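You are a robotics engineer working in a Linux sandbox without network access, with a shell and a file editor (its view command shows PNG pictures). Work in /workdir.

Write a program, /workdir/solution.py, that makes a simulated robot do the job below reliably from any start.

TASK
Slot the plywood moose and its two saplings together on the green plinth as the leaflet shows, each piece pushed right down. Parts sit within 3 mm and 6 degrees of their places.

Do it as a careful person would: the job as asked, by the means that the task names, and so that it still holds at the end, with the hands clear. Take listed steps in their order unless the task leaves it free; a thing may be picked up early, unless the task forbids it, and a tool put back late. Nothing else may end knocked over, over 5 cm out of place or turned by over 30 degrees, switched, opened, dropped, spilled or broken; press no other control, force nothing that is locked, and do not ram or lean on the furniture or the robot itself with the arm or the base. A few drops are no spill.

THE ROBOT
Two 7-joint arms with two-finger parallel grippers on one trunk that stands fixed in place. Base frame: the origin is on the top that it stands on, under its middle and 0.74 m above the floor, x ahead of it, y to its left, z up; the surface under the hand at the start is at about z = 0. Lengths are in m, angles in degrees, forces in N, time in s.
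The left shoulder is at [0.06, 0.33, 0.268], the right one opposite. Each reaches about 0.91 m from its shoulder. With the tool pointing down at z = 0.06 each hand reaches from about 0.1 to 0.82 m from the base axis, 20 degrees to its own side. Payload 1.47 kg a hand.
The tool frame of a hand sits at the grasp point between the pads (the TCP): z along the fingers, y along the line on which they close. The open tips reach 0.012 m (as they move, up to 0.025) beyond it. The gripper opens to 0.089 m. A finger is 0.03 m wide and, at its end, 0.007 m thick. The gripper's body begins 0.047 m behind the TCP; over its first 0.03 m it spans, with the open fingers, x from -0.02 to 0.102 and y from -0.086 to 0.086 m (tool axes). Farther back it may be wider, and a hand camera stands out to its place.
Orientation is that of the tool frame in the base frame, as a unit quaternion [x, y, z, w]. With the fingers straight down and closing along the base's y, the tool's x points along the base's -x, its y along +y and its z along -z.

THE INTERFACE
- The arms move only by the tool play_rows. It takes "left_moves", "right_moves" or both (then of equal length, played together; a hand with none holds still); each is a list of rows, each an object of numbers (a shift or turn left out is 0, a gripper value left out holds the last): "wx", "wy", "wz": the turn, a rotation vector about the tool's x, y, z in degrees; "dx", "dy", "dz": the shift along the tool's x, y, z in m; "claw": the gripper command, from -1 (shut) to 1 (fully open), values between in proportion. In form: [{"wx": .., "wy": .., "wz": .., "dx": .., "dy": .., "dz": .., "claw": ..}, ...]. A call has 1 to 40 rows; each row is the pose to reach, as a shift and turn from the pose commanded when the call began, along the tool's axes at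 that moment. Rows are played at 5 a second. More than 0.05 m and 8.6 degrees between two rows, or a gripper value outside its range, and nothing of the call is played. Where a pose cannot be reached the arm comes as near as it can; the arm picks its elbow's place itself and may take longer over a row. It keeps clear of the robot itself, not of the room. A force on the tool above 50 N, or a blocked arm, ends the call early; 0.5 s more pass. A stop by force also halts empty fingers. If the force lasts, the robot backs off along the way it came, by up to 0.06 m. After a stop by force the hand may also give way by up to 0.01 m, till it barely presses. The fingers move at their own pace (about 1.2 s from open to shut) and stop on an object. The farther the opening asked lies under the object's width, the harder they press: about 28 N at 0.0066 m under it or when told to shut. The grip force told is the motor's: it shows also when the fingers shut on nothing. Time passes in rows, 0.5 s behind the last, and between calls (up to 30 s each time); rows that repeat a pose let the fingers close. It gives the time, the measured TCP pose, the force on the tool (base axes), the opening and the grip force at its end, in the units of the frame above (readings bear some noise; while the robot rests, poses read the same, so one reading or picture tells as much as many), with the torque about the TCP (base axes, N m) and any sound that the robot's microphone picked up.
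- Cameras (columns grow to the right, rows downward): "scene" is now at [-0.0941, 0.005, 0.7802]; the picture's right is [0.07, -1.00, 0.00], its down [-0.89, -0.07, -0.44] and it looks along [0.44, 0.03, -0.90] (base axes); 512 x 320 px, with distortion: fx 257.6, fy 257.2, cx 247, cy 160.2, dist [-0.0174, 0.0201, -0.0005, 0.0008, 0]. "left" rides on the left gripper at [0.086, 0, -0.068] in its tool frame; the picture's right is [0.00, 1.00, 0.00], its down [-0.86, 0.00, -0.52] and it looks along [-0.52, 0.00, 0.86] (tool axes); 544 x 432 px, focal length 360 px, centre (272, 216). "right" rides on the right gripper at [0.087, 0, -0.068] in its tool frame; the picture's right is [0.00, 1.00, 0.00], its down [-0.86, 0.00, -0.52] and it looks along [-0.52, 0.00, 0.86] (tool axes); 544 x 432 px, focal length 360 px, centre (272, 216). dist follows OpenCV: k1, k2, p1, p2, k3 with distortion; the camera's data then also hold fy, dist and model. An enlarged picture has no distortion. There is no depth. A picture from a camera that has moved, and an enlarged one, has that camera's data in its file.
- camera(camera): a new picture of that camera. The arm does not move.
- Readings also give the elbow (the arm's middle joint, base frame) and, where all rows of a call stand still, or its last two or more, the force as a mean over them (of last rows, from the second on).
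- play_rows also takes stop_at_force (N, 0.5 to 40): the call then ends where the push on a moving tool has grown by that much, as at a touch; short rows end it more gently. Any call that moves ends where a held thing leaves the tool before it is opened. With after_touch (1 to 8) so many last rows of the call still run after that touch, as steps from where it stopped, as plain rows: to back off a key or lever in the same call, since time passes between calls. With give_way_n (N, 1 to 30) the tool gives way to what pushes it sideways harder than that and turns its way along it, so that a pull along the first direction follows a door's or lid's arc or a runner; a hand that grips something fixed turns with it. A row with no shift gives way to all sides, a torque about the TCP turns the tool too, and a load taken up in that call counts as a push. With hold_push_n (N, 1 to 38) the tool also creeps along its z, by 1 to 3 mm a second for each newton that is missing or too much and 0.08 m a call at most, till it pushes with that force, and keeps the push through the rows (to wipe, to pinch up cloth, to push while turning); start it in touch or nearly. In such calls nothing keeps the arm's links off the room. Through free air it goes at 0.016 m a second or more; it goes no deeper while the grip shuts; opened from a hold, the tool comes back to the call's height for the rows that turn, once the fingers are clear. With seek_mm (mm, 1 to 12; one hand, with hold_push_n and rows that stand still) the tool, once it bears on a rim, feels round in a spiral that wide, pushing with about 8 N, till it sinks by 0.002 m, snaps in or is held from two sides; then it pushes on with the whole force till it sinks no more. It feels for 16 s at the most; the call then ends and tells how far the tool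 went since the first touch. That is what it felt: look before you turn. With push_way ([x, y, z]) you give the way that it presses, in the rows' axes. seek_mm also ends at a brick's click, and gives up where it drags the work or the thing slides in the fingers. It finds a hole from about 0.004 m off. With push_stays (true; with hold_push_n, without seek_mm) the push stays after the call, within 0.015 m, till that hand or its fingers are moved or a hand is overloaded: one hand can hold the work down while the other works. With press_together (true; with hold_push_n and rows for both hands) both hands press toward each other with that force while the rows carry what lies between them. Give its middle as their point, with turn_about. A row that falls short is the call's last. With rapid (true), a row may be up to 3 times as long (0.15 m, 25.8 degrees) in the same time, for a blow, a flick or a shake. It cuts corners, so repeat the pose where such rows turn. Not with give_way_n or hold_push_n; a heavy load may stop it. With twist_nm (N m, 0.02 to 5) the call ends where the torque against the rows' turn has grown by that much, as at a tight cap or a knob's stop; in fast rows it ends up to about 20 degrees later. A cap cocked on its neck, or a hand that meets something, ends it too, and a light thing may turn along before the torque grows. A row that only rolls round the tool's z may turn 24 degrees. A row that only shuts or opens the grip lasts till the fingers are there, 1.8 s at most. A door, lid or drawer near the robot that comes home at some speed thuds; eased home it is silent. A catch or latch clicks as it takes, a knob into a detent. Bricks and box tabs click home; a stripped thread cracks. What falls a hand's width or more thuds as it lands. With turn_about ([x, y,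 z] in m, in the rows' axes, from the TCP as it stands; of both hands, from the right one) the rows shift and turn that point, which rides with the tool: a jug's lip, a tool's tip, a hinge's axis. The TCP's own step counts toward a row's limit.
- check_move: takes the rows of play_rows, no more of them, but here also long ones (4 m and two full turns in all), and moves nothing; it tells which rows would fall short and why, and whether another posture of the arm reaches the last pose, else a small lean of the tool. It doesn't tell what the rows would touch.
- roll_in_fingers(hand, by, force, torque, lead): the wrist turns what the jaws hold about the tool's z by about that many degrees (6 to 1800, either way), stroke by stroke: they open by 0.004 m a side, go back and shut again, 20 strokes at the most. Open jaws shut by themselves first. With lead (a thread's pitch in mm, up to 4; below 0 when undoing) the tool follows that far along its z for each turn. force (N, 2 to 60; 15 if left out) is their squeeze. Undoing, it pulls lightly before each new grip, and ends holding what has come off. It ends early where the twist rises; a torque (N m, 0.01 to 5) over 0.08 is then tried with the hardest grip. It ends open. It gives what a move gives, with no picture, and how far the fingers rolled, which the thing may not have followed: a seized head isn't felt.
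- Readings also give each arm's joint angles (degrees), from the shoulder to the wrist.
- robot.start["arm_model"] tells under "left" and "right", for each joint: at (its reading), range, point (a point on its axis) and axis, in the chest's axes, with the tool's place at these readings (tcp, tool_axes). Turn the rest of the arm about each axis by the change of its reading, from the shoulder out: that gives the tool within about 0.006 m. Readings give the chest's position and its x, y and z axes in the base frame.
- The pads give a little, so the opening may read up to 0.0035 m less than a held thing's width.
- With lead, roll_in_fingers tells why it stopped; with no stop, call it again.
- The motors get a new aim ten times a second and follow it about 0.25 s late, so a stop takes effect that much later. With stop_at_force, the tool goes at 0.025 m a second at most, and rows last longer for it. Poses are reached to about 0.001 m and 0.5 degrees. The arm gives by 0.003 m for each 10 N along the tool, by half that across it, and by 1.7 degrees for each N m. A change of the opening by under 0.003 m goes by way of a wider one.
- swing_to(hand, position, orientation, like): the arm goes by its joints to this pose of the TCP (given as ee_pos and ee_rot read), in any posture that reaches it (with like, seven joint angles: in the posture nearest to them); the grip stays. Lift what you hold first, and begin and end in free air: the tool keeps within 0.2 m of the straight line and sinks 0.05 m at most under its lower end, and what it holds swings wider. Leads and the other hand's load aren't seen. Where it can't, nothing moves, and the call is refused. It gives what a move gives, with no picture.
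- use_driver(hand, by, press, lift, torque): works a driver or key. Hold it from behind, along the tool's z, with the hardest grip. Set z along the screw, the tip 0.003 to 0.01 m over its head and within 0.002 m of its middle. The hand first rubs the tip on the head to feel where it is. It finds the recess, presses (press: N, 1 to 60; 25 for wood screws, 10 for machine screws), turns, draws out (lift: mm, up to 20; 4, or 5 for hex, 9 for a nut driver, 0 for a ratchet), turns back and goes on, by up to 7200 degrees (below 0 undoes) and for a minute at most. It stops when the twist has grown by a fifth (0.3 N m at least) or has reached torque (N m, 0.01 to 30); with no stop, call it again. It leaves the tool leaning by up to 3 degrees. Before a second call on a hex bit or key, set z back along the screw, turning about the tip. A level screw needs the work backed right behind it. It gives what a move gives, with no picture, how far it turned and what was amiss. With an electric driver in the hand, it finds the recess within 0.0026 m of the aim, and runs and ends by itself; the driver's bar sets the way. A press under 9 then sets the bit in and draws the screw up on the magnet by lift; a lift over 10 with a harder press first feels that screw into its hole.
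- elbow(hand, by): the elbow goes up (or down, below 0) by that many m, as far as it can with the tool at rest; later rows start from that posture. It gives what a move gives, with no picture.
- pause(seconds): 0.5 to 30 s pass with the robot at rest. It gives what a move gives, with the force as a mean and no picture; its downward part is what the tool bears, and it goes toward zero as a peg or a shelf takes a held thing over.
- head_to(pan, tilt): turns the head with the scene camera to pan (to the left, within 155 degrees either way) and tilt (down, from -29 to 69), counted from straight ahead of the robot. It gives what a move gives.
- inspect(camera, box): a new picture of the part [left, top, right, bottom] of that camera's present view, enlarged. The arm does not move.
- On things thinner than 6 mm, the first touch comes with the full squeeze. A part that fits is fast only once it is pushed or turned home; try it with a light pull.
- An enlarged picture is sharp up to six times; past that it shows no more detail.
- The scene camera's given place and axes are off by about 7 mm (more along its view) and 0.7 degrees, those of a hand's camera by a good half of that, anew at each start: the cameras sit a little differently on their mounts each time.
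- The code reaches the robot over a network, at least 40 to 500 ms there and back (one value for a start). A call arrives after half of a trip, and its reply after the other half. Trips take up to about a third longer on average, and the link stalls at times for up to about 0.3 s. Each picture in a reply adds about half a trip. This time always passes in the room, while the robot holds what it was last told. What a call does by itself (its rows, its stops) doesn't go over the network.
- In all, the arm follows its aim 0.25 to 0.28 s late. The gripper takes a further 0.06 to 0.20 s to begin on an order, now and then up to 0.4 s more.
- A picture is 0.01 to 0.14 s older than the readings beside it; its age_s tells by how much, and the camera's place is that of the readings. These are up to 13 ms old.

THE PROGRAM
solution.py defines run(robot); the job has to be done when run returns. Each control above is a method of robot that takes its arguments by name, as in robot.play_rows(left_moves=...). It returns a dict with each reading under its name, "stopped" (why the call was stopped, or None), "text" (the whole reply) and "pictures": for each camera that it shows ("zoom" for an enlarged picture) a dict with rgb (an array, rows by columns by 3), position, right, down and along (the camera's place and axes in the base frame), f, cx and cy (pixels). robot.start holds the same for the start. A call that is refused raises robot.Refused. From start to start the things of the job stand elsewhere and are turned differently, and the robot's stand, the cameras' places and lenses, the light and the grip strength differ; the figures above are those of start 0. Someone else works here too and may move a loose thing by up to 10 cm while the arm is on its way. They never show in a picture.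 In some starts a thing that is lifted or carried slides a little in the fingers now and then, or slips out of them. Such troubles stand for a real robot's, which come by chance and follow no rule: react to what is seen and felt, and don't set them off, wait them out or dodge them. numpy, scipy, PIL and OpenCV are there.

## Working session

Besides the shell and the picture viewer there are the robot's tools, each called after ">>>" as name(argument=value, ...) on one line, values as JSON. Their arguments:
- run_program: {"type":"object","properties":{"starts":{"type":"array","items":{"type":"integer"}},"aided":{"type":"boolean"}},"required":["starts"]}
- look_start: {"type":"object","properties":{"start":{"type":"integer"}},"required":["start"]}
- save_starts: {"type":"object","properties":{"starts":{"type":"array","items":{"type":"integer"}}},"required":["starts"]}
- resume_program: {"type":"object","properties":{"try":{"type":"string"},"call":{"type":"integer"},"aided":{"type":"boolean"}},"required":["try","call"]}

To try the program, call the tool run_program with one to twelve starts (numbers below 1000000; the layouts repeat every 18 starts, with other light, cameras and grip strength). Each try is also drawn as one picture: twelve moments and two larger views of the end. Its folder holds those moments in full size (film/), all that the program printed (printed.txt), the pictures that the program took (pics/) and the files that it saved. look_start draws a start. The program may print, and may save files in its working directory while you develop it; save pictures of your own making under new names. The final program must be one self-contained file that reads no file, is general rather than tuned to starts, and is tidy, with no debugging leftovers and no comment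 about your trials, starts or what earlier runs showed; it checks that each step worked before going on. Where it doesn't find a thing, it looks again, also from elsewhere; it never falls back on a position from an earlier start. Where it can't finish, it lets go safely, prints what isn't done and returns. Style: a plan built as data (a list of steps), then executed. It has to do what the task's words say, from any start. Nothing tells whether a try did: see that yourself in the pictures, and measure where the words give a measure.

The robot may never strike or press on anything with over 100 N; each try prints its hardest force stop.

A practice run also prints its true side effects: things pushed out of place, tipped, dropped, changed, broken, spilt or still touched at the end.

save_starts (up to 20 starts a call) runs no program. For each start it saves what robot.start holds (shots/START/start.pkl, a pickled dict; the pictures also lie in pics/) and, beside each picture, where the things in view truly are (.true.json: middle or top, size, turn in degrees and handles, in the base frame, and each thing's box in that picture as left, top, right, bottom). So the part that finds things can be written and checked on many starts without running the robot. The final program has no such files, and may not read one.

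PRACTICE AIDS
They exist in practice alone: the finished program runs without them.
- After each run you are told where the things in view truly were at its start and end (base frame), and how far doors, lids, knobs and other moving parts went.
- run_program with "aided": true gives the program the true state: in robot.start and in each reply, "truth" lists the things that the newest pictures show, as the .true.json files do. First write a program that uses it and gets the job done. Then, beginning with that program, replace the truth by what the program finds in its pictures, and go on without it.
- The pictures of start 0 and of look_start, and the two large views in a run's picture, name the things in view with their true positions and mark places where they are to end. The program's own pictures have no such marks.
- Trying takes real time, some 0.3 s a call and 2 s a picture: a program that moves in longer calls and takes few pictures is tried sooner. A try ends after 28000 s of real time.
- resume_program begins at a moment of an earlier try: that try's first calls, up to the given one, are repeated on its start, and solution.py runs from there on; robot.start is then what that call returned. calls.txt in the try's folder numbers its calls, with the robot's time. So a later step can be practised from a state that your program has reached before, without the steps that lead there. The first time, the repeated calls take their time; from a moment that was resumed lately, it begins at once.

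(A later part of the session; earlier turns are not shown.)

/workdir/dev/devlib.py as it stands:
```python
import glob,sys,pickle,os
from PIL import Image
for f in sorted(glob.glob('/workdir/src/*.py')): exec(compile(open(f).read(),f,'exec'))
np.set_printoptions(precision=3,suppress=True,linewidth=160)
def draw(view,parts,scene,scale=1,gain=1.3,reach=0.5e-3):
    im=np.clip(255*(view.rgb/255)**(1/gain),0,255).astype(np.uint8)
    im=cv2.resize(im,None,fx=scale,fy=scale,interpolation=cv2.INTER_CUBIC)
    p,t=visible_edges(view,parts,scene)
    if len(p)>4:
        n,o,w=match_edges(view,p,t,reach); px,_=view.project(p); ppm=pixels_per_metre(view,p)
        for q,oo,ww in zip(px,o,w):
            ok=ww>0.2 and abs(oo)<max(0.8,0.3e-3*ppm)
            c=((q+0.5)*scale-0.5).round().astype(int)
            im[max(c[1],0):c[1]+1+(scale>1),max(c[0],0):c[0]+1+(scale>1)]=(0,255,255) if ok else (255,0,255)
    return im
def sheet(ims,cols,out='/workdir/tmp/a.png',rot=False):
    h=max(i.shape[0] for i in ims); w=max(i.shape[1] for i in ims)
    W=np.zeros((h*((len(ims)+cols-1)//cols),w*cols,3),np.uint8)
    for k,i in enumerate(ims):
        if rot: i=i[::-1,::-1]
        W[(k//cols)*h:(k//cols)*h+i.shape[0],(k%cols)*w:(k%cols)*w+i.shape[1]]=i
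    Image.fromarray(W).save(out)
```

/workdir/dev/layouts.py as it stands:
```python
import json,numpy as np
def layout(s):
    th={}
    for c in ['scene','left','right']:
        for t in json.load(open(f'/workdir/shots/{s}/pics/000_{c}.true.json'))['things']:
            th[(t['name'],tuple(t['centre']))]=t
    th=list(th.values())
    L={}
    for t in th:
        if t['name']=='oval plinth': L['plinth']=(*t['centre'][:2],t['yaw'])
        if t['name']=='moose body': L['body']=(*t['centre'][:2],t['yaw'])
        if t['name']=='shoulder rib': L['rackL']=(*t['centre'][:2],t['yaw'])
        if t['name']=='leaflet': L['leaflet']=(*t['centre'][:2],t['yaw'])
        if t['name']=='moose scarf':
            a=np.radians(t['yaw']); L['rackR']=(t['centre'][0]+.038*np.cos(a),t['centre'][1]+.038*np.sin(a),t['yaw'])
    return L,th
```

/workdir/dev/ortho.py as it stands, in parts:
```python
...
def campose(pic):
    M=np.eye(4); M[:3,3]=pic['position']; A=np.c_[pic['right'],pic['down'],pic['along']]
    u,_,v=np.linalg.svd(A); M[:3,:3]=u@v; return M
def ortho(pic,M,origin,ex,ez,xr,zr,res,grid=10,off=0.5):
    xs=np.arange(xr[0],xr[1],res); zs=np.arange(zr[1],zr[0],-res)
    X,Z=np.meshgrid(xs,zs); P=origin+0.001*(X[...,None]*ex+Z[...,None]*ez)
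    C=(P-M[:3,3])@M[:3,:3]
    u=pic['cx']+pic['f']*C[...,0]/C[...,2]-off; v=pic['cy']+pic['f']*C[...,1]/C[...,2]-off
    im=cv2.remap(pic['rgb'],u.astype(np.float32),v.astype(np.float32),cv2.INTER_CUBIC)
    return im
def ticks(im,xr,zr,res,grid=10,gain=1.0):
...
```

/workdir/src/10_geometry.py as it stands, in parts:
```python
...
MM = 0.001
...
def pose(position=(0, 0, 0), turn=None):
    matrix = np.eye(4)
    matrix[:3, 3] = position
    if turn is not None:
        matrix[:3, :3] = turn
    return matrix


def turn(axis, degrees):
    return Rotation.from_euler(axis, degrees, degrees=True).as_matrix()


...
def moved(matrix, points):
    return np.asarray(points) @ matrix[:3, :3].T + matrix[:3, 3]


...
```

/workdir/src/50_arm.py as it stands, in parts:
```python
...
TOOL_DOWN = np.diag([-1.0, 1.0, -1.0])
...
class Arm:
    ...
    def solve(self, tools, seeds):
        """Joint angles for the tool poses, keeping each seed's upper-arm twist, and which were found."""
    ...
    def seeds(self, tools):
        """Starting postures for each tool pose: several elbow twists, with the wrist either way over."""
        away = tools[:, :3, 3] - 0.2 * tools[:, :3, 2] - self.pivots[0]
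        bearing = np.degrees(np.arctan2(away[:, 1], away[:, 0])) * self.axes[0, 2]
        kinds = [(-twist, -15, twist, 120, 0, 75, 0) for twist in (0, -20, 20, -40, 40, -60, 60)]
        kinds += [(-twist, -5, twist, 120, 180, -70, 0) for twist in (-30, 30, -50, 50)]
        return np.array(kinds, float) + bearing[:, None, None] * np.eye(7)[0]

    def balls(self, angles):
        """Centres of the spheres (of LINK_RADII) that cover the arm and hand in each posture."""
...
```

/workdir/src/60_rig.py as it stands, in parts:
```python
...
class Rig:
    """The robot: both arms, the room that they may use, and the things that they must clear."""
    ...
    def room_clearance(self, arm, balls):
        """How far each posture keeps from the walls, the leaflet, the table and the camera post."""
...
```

View /workdir/tmp/a.png

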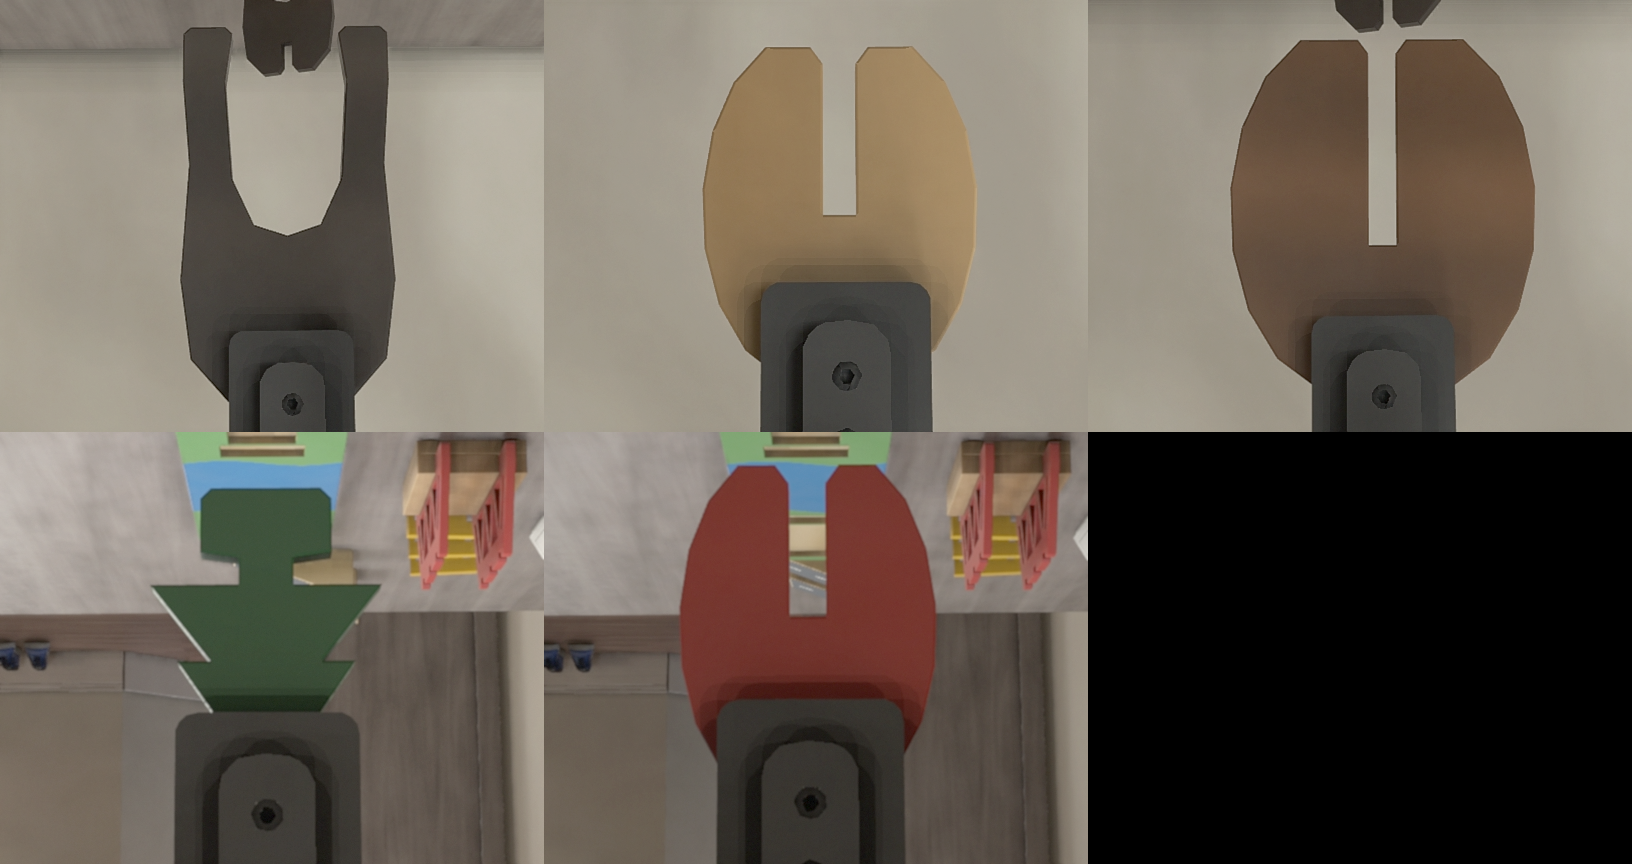

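```bash
cd /workdir; python3 -c "
import pickle;d=pickle.load(open('tmp/cal12.pkl','rb'));print(d)"; cat > tmp/t.py <<'E'
import sys; sys.path.insert(0,'dev')
from devlib import *
from ortho import *
cal=pickle.load(open('tmp/cal12.pkl','rb'))
E
cat shots/12/pics/000_scene.true.json | python3 -c "
import json,sys
d=json.load(sys.stdin)
print(d.keys())
for t in d['things']: print(t)
"; tail -30 runs/007_start12/printed.txt
```

```text
{'r': array([[ 0.99998883,  0.00173458, -0.00439769, -0.00398009],
       [-0.00175083,  0.99999164, -0.00369426,  0.00149423],
       [ 0.00439124,  0.00370191,  0.99998351,  0.00141395],
       [ 0.        ,  0.        ,  0.        ,  1.        ]]), 'l': array([[ 9.99989788e-01,  2.51658020e-03,  3.75380541e-03,
         4.01023159e-04],
       [-2.53526891e-03,  9.99984375e-01,  4.98218312e-03,
        -1.46394885e-03],
       [-3.74120869e-03, -4.99164915e-03,  9.99980543e-01,
         6.49245825e-03],
       [ 0.00000000e+00,  0.00000000e+00,  0.00000000e+00,
         1.00000000e+00]])}
dict_keys(['time_s', 'things'])
{'name': 'oval plinth', 'centre': [0.254, 0.077, 0.011], 'size': [0.236, 0.116, 0.022], 'yaw': -54.0, 'tilt': 0, 'foot_top_z': [0.0, 0.022], 'box': [196, 155, 287, 220]}
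{'name': 'leg piece', 'centre': [0.275, 0.405, 0.064], 'size': [0.006, 0.058, 0.104], 'yaw': -70.0, 'tilt': 5, 'foot_top_z': [0.012, 0.116], 'box': [94, 139, 108, 177]}
{'name': 'leg piece', 'centre': [0.315, 0.298, 0.064], 'size': [0.006, 0.058, 0.104], 'yaw': -70.0, 'tilt': 5, 'foot_top_z': [0.012, 0.116], 'box': [145, 128, 155, 166]}
{'name': 'belly rib', 'centre': [0.287, 0.373, 0.046], 'size': [0.006, 0.054, 0.068], 'yaw': -70.0, 'tilt': 0, 'foot_top_z': [0.012, 0.08], 'box': [112, 145, 124, 169]}
{'name': 'belly rib', 'centre': [0.327, 0.266, 0.046], 'size': [0.006, 0.054, 0.068], 'yaw': -70.0, 'tilt': 0, 'foot_top_z': [0.012, 0.08], 'box': [161, 134, 170, 159]}
{'name': 'shoulder rib', 'centre': [0.3, 0.338, 0.055], 'size': [0.006, 0.072, 0.086], 'yaw': -70.0, 'tilt': 0, 'foot_top_z': [0.012, 0.098], 'box': [126, 136, 140, 168]}
{'name': 'moose scarf', 'centre': [0.292, -0.177, 0.043], 'size': [0.006, 0.046, 0.062], 'yaw': -129.0, 'tilt': 0, 'foot_top_z': [0.012, 0.074], 'box': [345, 169, 362, 187]}
{'name': 'antler piece', 'centre': [0.22, -0.266, 0.056], 'size': [0.006, 0.156, 0.088], 'yaw': -129.0, 'tilt': 0, 'foot_top_z': [0.012, 0.1], 'box': [376, 179, 423, 232]}
{'name': 'moose muzzle', 'centre': [0.244, -0.236, 0.038], 'size': [0.006, 0.036, 0.052], 'yaw': -129.0, 'tilt': 0, 'foot_top_z': [0.012, 0.064], 'box': [372, 193, 386, 208]}
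{'name': 'fir sapling', 'centre': [0.315, -0.148, 0.044], 'size': [0.006, 0.042, 0.063], 'yaw': -129.0, 'tilt': 0, 'foot_top_z': [0.012, 0.075], 'box': [334, 160, 346, 175]}
{'name': 'fir sapling', 'centre': [0.268, -0.207, 0.044], 'size': [0.006, 0.042, 0.063], 'yaw': -129.0, 'tilt': 0, 'foot_top_z': [0.012, 0.075], 'box': [359, 183, 372, 197]}
{'name': 'moose body', 'centre': [0.424, 0.088, 0.055], 'size': [0.271, 0.006, 0.086], 'yaw': -89.0, 'tilt': 0, 'foot_top_z': [0.012, 0.098], 'box': [190, 106, 302, 122]}
{'name': 'leaflet', 'centre': [0.59, 0.007, 0.133], 'size': [0.42, 0.193, 0.265], 'yaw': -94.0, 'tilt': 0, 'foot_top_z': [0.0, 0.265], 'box': [197, -6, 371, 114]}
{'name': 'slotted holder', 'centre': [0.268, -0.207, 0.013], 'size': [0.19, 0.074, 0.026], 'yaw': -129.0, 'tilt': 0, 'foot_top_z': [0.0, 0.026], 'box': [322, 154, 408, 233]}
{'name': 'narrow slotted holder', 'centre': [0.424, 0.114, 0.013], 'size': [0.116, 0.06, 0.026], 'yaw': -89.0, 'tilt': 0, 'foot_top_z': [0.0, 0.026], 'box': [210, 107, 258, 136]}
{'name': 'slotted holder', 'centre': [0.3, 0.338, 0.013], 'size': [0.19, 0.074, 0.026], 'yaw': -70.0, 'tilt': 0, 'foot_top_z': [0.0, 0.026], 'box': [95, 134, 180, 183]}
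[ 0.1 -0.1 -0.3]
None [ 0.1 -0.8  0.6] [0.25 1.05 0.3  0.11 0.02 0.11]
  err [-0.22  0.05 -1.6  -0.18  0.18 -0.36]
  err [ 0.52  0.48 -0.3   0.22 -0.08  0.15]
  err [-0.34 -0.11  0.1   0.22 -0.08  0.15]
None [ 0.33  0.25  1.9   0.22 -0.08 -0.1 ]
sapling [  8.2 -15.9  29.4 159.5  13.7  35.   64.3] 0.0062 27.5 [0.1 1.  0.8]
[-0.3 -0.9 -0.4]
None [ 1.4  1.6 -0.4] [-1.65  0.18 -0.3   0.   -0.   -0.11]
  err [-3.07  0.81 -0.9  -0.44 -0.21  0.37]
  err [ 1.45 -0.27  1.5  -0.03  0.25 -0.1 ]
  err [-0.17 -0.37 -0.7   0.43 -0.15 -0.1 ]
None [-0.14  0.63 -0.8  -0.11  0.04 -0.1 ]
scarf [  6.2 -25.2  31.4 165.7  20.8  38.1  57.4] 0.0061 27.0 [-0.1 -0.9  0.5]
[-0.4 -0.5  0.3]
None [ 0.5 -0.6  0.3] [-0.05  0.42  0.1   0.22  0.29 -0.11]
Traceback (most recent call last):
  File "solution.py", line 671, in run
    show(R,'muzzle',[0.244,-0.236],-39,0.064,0.012)
    ~~~~^^^^^^^^^^^^^^^^^^^^^^^^^^^^^^^^^^^^^^^^^^^
  File "solution.py", line 642, in show
    g=routes[rig.travel(arm,routes)][1]
             ~~~~~~~~~~^^^^^^^^^^^^
  File "solution.py", line 576, in travel
    raise Trouble(f"the {arm.name} arm finds no clear way")
<run_path>.Trouble: the right arm finds no clear way
```

```bash
cd /workdir; cat > tmp/t.py <<'E'
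import sys; sys.path.insert(0,'dev')
from devlib import *
from ortho import *
cal=pickle.load(open('tmp/cal12.pkl','rb'))
ims=[]
for n,c,h in [('leg','r',104),('belly','r',68),('shoulder','r',86),('sapling','l',63),('scarf','l',62)]:
    d=pickle.load(open(f'runs/007_start12/{n}_zoom.pkl','rb'))
    M=campose(d['pic'])@cal[c]; T=d['tool']
    s=np.sign((inv(T)@M)[1,3])
    o=moved(T,[0,s*0.003,(6+h)*MM])
    xr,zr,res=(-40,40),(-6,h+2),0.1
    im=ortho(d['pic'],M,o,T[:3,0],-T[:3,2],xr,zr,res)
    Image.fromarray(ticks(im,xr,zr,res,gain=1.5)).save(f'tmp/o_{n}.png')
    # contour
    g=cv2.GaussianBlur(im.astype(np.float32),(0,0),1.5)
    seed={'leg':(0,60),'belly':(15,25),'shoulder':(20,40),'sapling':(0,25),'scarf':(12,25)}[n]
    c0=g[int((zr[1]-seed[1])/res),int((seed[0]-xr[0])/res)]
    if n in('leg','belly','shoulder'):
        bg=np.array([160,155,138.]); bg=g[int((zr[1]-20)/res),int((38-xr[0])/res)]
        if n=='belly': m=(g[...,0]-g[...,2])>0.5*((c0[0]-c0[2])+(bg[0]-bg[2]))
        else: m=g[...,1]<0.5*(c0[1]+bg[1])
    else:
        m=norm(g-c0,axis=-1)<45
    cs,_=cv2.findContours(m.astype(np.uint8),cv2.RETR_EXTERNAL,cv2.CHAIN_APPROX_NONE)
    cn=max(cs,key=cv2.contourArea); ap=cv2.approxPolyDP(cn,2.2,True)[:,0]
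    print(n,[(round(xr[0]+x*res,1),round(zr[1]-z*res,1)) for x,z in ap.tolist()])
    ims.append(ticks(im,xr,zr,res,gain=1.5))
sheet(ims[:2],2)
E
python3 tmp/t.py
```

```text
leg [(-16.8, 106.0), (-16.9, 102.3), (-25.6, 92.6), (-28.5, 71.9), (-26.3, 39.0), (-28.2, 15.5), (-28.2, 5.9), (-28.5, 5.5), (-30.9, 5.8), (-31.5, 5.0), (-31.4, 4.1), (-30.9, 4.2), (-30.6, 3.7), (-29.9, 4.1), (-29.2, 3.3), (-29.2, 2.4), (-30.1, 1.2), (-30.1, 0.4), (-29.5, 0.5), (-28.9, 1.4), (-29.1, 2.2), (-28.6, 4.1), (-28.3, 1.3), (-26.5, -0.5), (-25.5, -0.9), (-16.1, -0.6), (-14.1, 1.4), (-13.7, 5.1), (-13.9, 6.7), (-14.4, 7.6), (-15.9, 17.4), (-14.1, 44.6), (-8.7, 56.7), (0.1, 59.9), (1.0, 59.9), (8.7, 57.4), (9.9, 56.7), (15.6, 44.5), (17.7, 18.1), (16.7, 8.4), (16.3, 7.8), (15.8, 7.7), (15.6, 6.7), (15.9, 6.2), (16.0, 1.6), (18.3, -0.4), (27.5, -0.5), (28.4, -0.2), (28.0, -1.1), (28.7, -2.1), (28.4, -2.4), (27.0, -2.4), (26.8, -2.7), (27.2, -4.4), (26.9, -4.7), (27.0, -5.9), (35.1, -5.9), (34.7, -4.7), (34.1, -4.1), (33.6, -4.2), (33.4, -5.0), (31.6, -4.0), (31.7, -2.8), (31.2, -3.2), (31.0, -3.0), (31.6, -1.4), (31.3, -1.0), (32.8, -0.4), (32.4, 0.3), (31.9, 0.4), (31.5, 1.9), (33.7, 3.9), (33.4, 4.6), (33.6, 5.9), (36.6, 5.9), (37.1, 5.4), (38.3, 6.0), (39.9, 5.9), (39.9, 7.9), (34.1, 7.6), (33.3, 6.9), (31.4, 7.3), (30.5, 5.6), (30.7, 4.7), (31.3, 4.2), (32.0, 4.3), (32.2, 3.7), (30.8, 3.4), (30.7, 1.8), (30.4, 1.5), (30.2, 1.7), (29.7, 17.9), (27.6, 39.4), (29.4, 72.5), (26.3, 92.9), (16.0, 104.0), (15.9, 106.0)]
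belly [(-17.0, 61.6), (-22.3, 52.9), (-25.1, 42.3), (-25.6, 29.4), (-23.6, 18.0), (-19.5, 8.4), (-13.0, 1.3), (-4.5, 1.6), (-3.8, 2.2), (-1.8, 5.1), (-2.0, 35.4), (-1.5, 35.8), (4.4, 35.8), (4.7, 35.4), (4.9, 5.0), (6.7, 2.4), (7.6, 1.7), (16.3, 1.8), (22.3, 8.8), (26.5, 19.0), (28.1, 30.2), (27.6, 41.2), (27.0, 44.4), (24.1, 54.0), (20.6, 59.1), (21.2, 57.2), (21.0, 52.6), (20.0, 50.1), (18.2, 48.9), (16.8, 48.7), (15.8, 46.3), (14.8, 46.1), (14.4, 45.6), (12.0, 45.1), (10.2, 45.2), (9.0, 44.8), (8.5, 45.2), (7.6, 44.8), (7.4, 44.3), (6.0, 44.0), (-7.7, 44.0), (-8.9, 44.9), (-11.7, 45.5), (-12.1, 46.3), (-12.6, 46.3), (-12.7, 46.8), (-14.2, 47.8), (-16.1, 50.3), (-16.8, 52.9), (-17.8, 53.1), (-17.7, 53.7), (-18.2, 54.3), (-18.0, 55.2), (-19.1, 56.2), (-19.1, 56.6), (-18.7, 56.7), (-18.4, 57.6), (-18.1, 57.5), (-18.3, 58.3), (-16.8, 61.5)]
shoulder [(-16.5, 88.0), (-16.4, 82.7), (-24.6, 76.5), (-31.2, 65.8), (-35.2, 52.0), (-36.0, 36.2), (-33.6, 21.7), (-28.3, 9.5), (-20.0, 0.3), (-5.9, 0.3), (-3.5, 3.7), (-3.4, 50.2), (2.8, 50.5), (3.2, 50.2), (3.2, 3.7), (5.9, 0.2), (19.5, 0.3), (27.9, 9.5), (32.9, 21.0), (33.6, 23.6), (35.7, 36.5), (35.0, 50.9), (31.1, 65.4), (24.2, 76.6), (16.2, 82.6), (16.2, 88.0)]
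sapling [(-40.0, 34.9), (-40.0, 26.1), (-18.5, 25.8), (-12.6, 33.4), (-11.3, 34.3), (-10.9, 34.2), (-10.7, 33.8), (-21.3, 20.5), (-6.2, 20.2), (-5.7, 19.8), (-5.7, 16.8), (-6.2, 16.0), (-11.4, 15.2), (-12.6, 14.0), (-12.6, 4.1), (-11.1, 2.5), (-10.4, 2.3), (8.8, 2.2), (10.7, 4.0), (11.1, 13.4), (10.9, 14.8), (10.2, 15.3), (4.2, 16.2), (3.9, 19.8), (4.2, 20.1), (19.6, 20.1), (19.3, 21.0), (16.4, 24.6), (16.1, 25.6), (16.6, 25.3), (39.9, 25.1), (39.9, 65.0), (10.2, 65.0), (10.2, 64.5), (9.0, 63.8), (9.3, 63.5), (9.1, 63.3), (8.5, 63.7), (8.2, 62.7), (8.2, 65.0), (-10.3, 65.0), (-10.5, 64.5), (-10.9, 65.0), (-16.9, 65.0), (-17.0, 46.4), (-16.3, 44.9), (-14.9, 43.7), (-12.8, 43.2), (-10.9, 43.5), (-10.3, 43.3), (-10.9, 41.9), (-15.6, 35.2), (-17.1, 33.8), (-19.2, 33.8), (-20.6, 33.2), (-23.8, 33.2), (-24.6, 32.7), (-25.6, 32.7), (-26.1, 34.1), (-26.3, 39.2), (-26.5, 33.3), (-26.9, 32.5), (-35.3, 33.0), (-38.4, 33.8)]
scarf [(-36.6, 61.6), (-36.9, 60.8), (-36.1, 60.0), (-36.4, 58.8), (-36.8, 58.3), (-37.2, 58.9), (-37.0, 59.9), (-37.3, 59.5), (-38.2, 59.9), (-38.3, 59.5), (-37.2, 58.9), (-37.4, 58.4), (-37.9, 58.9), (-38.2, 58.3), (-37.4, 58.3), (-37.1, 57.9), (-36.3, 58.2), (-36.0, 57.7), (-35.2, 57.8), (-35.2, 57.1), (-35.8, 56.3), (-36.4, 56.5), (-36.0, 55.7), (-36.6, 55.1), (-37.0, 55.3), (-36.9, 56.0), (-37.4, 56.1), (-37.0, 56.3), (-37.0, 56.7), (-37.5, 56.4), (-38.0, 56.8), (-38.4, 56.7), (-38.5, 57.4), (-39.1, 56.5), (-38.5, 56.2), (-38.4, 55.6), (-38.0, 55.9), (-37.8, 55.2), (-38.7, 54.5), (-38.6, 55.3), (-39.5, 55.2), (-40.0, 55.5), (-40.0, 48.4), (-39.3, 48.6), (-39.3, 48.2), (-40.0, 47.9), (-40.0, 41.2), (-38.0, 40.9), (-36.0, 41.2), (-26.1, 41.2), (-25.7, 40.9), (-26.2, 39.8), (-26.1, 34.8), (-29.8, 34.8), (-32.1, 35.2), (-32.4, 35.7), (-33.3, 36.0), (-38.8, 36.4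), (-40.0, 37.4), (-39.3, 36.6), (-39.0, 34.5), (-37.7, 34.1), (-38.8, 33.7), (-39.1, 32.8), (-39.5, 32.6), (-39.0, 32.1), (-39.5, 31.6), (-40.0, 31.6), (-40.0, 27.4), (-24.1, 27.2), (-23.7, 26.8), (-22.3, 15.3), (-18.8, 6.0), (-13.6, -0.3), (-7.2, -0.4), (-4.7, 3.0), (-4.4, 9.2), (1.9, 9.4), (2.4, 8.2), (2.4, 2.8), (4.9, -0.7), (11.3, -0.6), (14.8, 3.2), (16.8, 6.0), (20.2, 14.7), (21.9, 26.3), (22.2, 26.6), (39.9, 26.5), (39.9, 64.0), (36.6, 64.0), (36.5, 63.6), (36.2, 64.0), (16.0, 64.0), (16.0, 51.9), (18.1, 47.9), (18.3, 46.9), (16.1, 45.0), (15.7, 42.4), (12.7, 42.1), (12.3, 41.1), (11.3, 40.2), (7.9, 39.3), (-3.1, 39.3), (-8.9, 39.7), (-9.8, 39.5), (-10.1, 39.9), (-10.2, 39.6), (-11.3, 39.7), (-13.9, 42.3), (-16.5, 43.0), (-16.9, 45.3), (-18.2, 45.9), (-19.5, 47.7), (-16.7, 53.5), (-16.7, 64.0), (-16.8, 53.6), (-21.0, 46.3), (-22.2, 42.2), (-22.9, 41.8), (-25.7, 41.9), (-26.3, 43.1), (-25.7, 45.0), (-26.1, 53.1), (-26.7, 53.1), (-26.7, 53.5), (-27.2, 53.8), (-26.6, 54.2), (-26.7, 54.7), (-26.0, 55.4), (-25.8, 57.9), (-26.1, 58.5), (-26.0, 59.8), (-26.5, 60.4), (-26.3, 61.0), (-27.7, 60.9), (-28.2, 62.9), (-29.2, 62.2), (-28.1, 62.2), (-28.7, 60.6), (-29.5, 61.2), (-29.3, 61.7), (-29.7, 61.5), (-29.3, 60.8), (-29.5, 60.5), (-30.3, 61.2), (-31.1, 60.9), (-31.3, 61.4), (-30.9, 61.7), (-31.8, 61.4), (-32.9, 62.6), (-32.6, 61.9), (-33.6, 61.3), (-33.8, 60.7), (-34.1, 60.8), (-33.8, 61.2), (-35.0, 61.6), (-35.7, 60.9), (-36.5, 61.2), (-36.1, 61.8)]
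```

View /workdir/tmp/a.png

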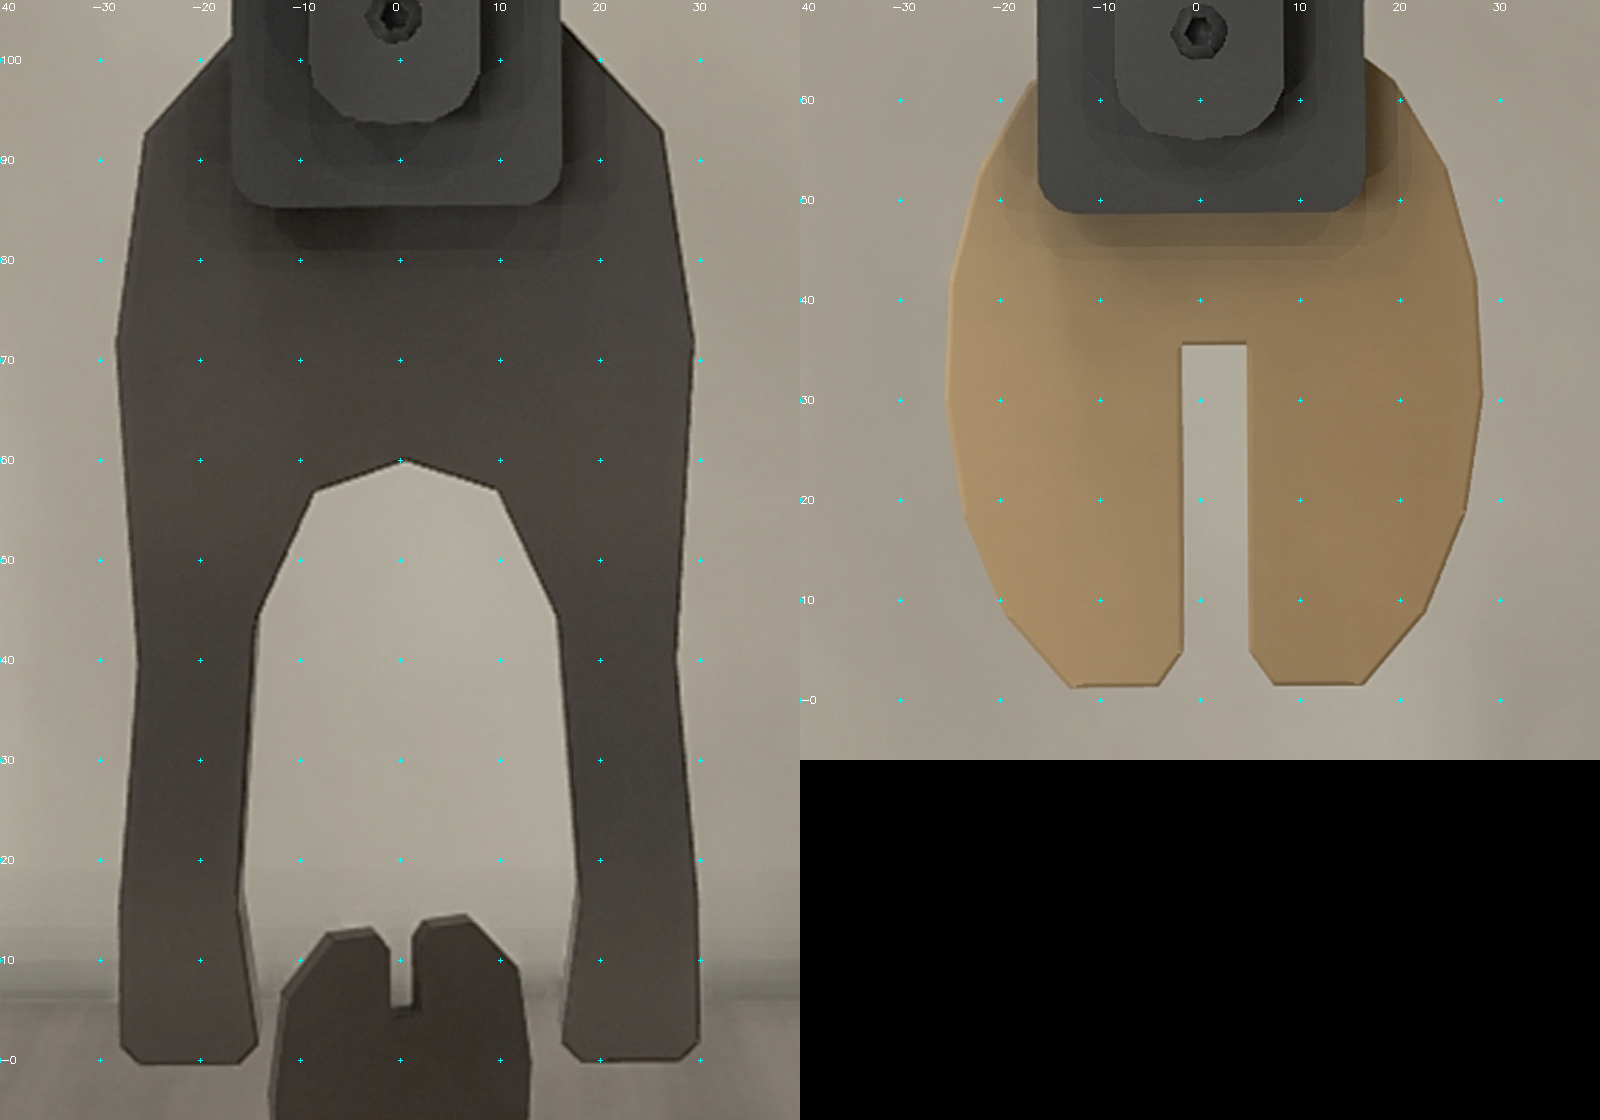

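```bash
cd /workdir; cat > dev/mock.py <<'E'
import pickle, numpy as np
class Mock:
    class Refused(Exception): pass
    def __init__(s,n): s.start=pickle.load(open(f'/workdir/shots/{n}/start.pkl','rb'))
E
cat > tmp/t.py <<'E'
import sys; sys.path.insert(0,'dev')
from devlib import *
from layouts import layout
from mock import Mock
for s in range(18):
    L,th=layout(s)
    out=[]
    for r in ('rackL','rackR'):
        x,y,a=L[r]; d=np.array([np.cos(np.radians(a)),np.sin(np.radians(a))])
        row=[]
        for t in th:
            if t['size'][0]==0.006:
                p=np.array(t['centre'][:2])-(x,y); u=p@d; v=p@(-d[1],d[0])
                if abs(u)<0.09 and abs(v)<0.02: row.append((round(u*1000),t['name'].replace('moose ','')[:3],round(v*1000)))
        out.append(sorted(row))
    print(s,' '.join(f'{n}{u}/{v}' for r in out for u,n,v in r))
rig=Rig(Mock(12)); rig.width['left']=0.6; rig.width['right']=0.55; rig.front=0.47
R=rig.arms['right']
print(R.limits, R.pivots[0])
for f in (0,180):
  for z in (0.3,0.2,0.07):
    T=pose((0.244,-0.236,z),turn('z',-39+f)@TOOL_DOWN)[None]
    sd=R.seeds(T)[0]; a,ok=R.solve(np.repeat(T,len(sd),0),sd)
    b=R.balls(a)
    print(f,z)
    for i in range(len(a)): print('  ',a[i].round(0),ok[i],rig.room_clearance(R,b)[i].round(3))
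  break
E
python3 tmp/t.py
```

```text
0 leg-72/1 bel-38/1 sho0/0 leg42/0 bel77/0 fir-76/0 sca-38/0 fir0/1 muz39/0 ant77/1
1 leg-72/0 bel-38/0 sho0/0 leg42/0 bel76/-1 fir-76/1 sca-38/0 fir0/0 muz38/0 ant76/-1
2 leg-72/0 bel-38/1 sho0/0 leg42/1 bel76/1 fir-77/-1 sca-38/0 fir0/0 muz38/-1 ant76/-1
3 bel-38/-1 sho0/0 leg42/0 bel75/0 fir-76/0 sca-38/0 fir-1/0 muz38/0 ant75/0
4 leg-71/1 bel-38/0 sho0/0 leg43/0 bel76/0 fir-76/0 sca-38/0 fir1/1 muz38/1 ant76/1
5 leg-73/0 bel-38/0 sho0/0 leg42/0 bel76/0 fir-76/0 sca-38/0 fir0/0 muz38/0 ant76/0
6 leg-71/0 bel-38/0 sho0/0 leg42/0 bel76/0 fir-76/0 sca-38/0 fir0/1 muz37/1 ant76/1
7 leg-71/0 bel-38/0 sho0/0 leg42/0 bel76/0 fir-76/0 sca-38/0 fir0/0 muz39/0 ant76/0
8 leg-73/0 bel-38/0 sho0/0 leg41/0 bel76/0 fir-76/-1 sca-38/0 fir0/1 muz38/0 ant76/1
9 leg-72/0 bel-39/0 sho0/0 leg42/0 bel76/0 fir-76/0 sca-38/0 fir0/0 muz38/-1 ant76/0
10 leg-72/0 bel-38/0 sho0/0 leg42/0 bel76/-1 fir-76/-1 sca-38/0 fir0/0 muz38/1 ant76/0
11 leg-72/0 bel-38/0 sho0/0 leg42/0 bel76/0 fir-76/0 sca-38/0 fir0/1 muz37/1 ant75/1
12 leg-72/-1 bel-37/0 sho0/0 leg43/0 bel77/1 fir-75/0 sca-38/0 fir0/0 muz38/0 ant76/0
13 leg-72/0 bel-38/0 sho0/0 leg42/-1 bel76/0 fir-76/0 sca-38/0 fir0/-1 ant76/0
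14 leg-72/0 bel-38/0 sho0/0 leg42/-1 bel76/0 fir-76/-1 sca-38/0 fir0/0 muz39/0 ant76/1
15 leg-72/0 bel-38/-1 sho0/0 leg42/0 bel76/0 fir-76/1 sca-38/0 fir0/0 muz38/0 ant76/-1
16 leg-72/1 bel-38/0 sho0/0 leg42/0 bel76/0 fir-75/0 sca-38/0 fir1/0 muz39/1 ant76/0
17 leg-72/0 bel-38/0 sho0/0 leg42/0 bel76/0 fir-76/1 sca-38/0 fir0/-1 muz38/0 ant76/-1
[[-175.  175.]
 [-116.  118.]
 [-175.  175.]
 [  -3.  181.]
 [-175.  175.]
 [ -95.  178.]
 [-175.  175.]] [ 0.06  -0.33   0.268]
0 0.3
   [  27.  -56.    0.  147.   -0.   89. -114.] True 0.006
   [ 63. -61. -20. 146. -17.  93. -90.] True -0.089
   [  -8.  -61.   20.  146.   17.   93. -138.] True 0.098
   [107. -90. -40. 144. -44. 115. -54.] False -0.105
   [ -53.  -90.   40.  144.   44.  115. -174.] False -0.058
   [ 118. -101.  -60.  147.  -58.  119.  -36.] False -0.071
   [ -64. -101.   60.  147.   58.  119.  168.] False -0.061
   [ 75. -30. -30. 129. 165. -78.  91.] True 0.013
   [ -21.  -30.   30.  129. -165.  -78.   41.] True 0.098
   [ 99. -29. -50. 126. 158. -73. 101.] False 0.026
   [ -69.  -56.   50.  133. -138.  -90.    2.] False 0.026
0 0.2
   [  27.  -58.    0.  164.   -0.   74. -114.] True 0.003
   [ 51. -61. -20. 163. -18.  77. -96.] True -0.077
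   [   3.  -61.   20.  163.   18.   77. -132.] True 0.088
   [ 83. -78. -40. 161. -39.  93. -71.] True -0.128
   [ -28.  -78.   40.  160.   39.   93. -157.] True 0.044
   [  97. -101.  -60.  160.  -61.  110.  -54.] False -0.12
   [ -43. -101.   60.  160.   61.  110. -173.] False -0.038
   [ 68. -24. -30. 142. 166. -60.  86.] True 0.032
   [ -14.  -24.   30.  142. -166.  -60.   46.] True 0.088
   [106. -44. -50. 145. 146. -70. 118.] True -0.017
   [ -52.  -44.   50.  145. -146.  -70.   14.] True 0.066
0 0.07
   [  27.  -41.    0.  180.    0.   41. -114.] True 0.033
   [  40.  -42.  -20.  179.  -20.   43. -101.] True -0.014
   [  14.  -42.   20.  179.   20.   43. -127.] True 0.07
   [ 54. -47. -40. 178. -39.  49. -89.] True -0.062
   [   0.  -47.   40.  178.   39.   49. -139.] True 0.07
   [ 70. -61. -60. 175. -58.  64. -75.] True -0.118
   [ -16.  -61.   60.  175.   58.   64. -153.] True 0.07
   [ 59.  -4. -30. 151. 176. -33.  71.] True 0.07
   [  -5.   -4.   30.  151. -176.  -33.   61.] True 0.07
   [ 81.  -6. -50. 151. 171. -33.  77.] True 0.07
   [ -27.   -6.   50.  151. -171.  -33.   55.] True 0.07
```

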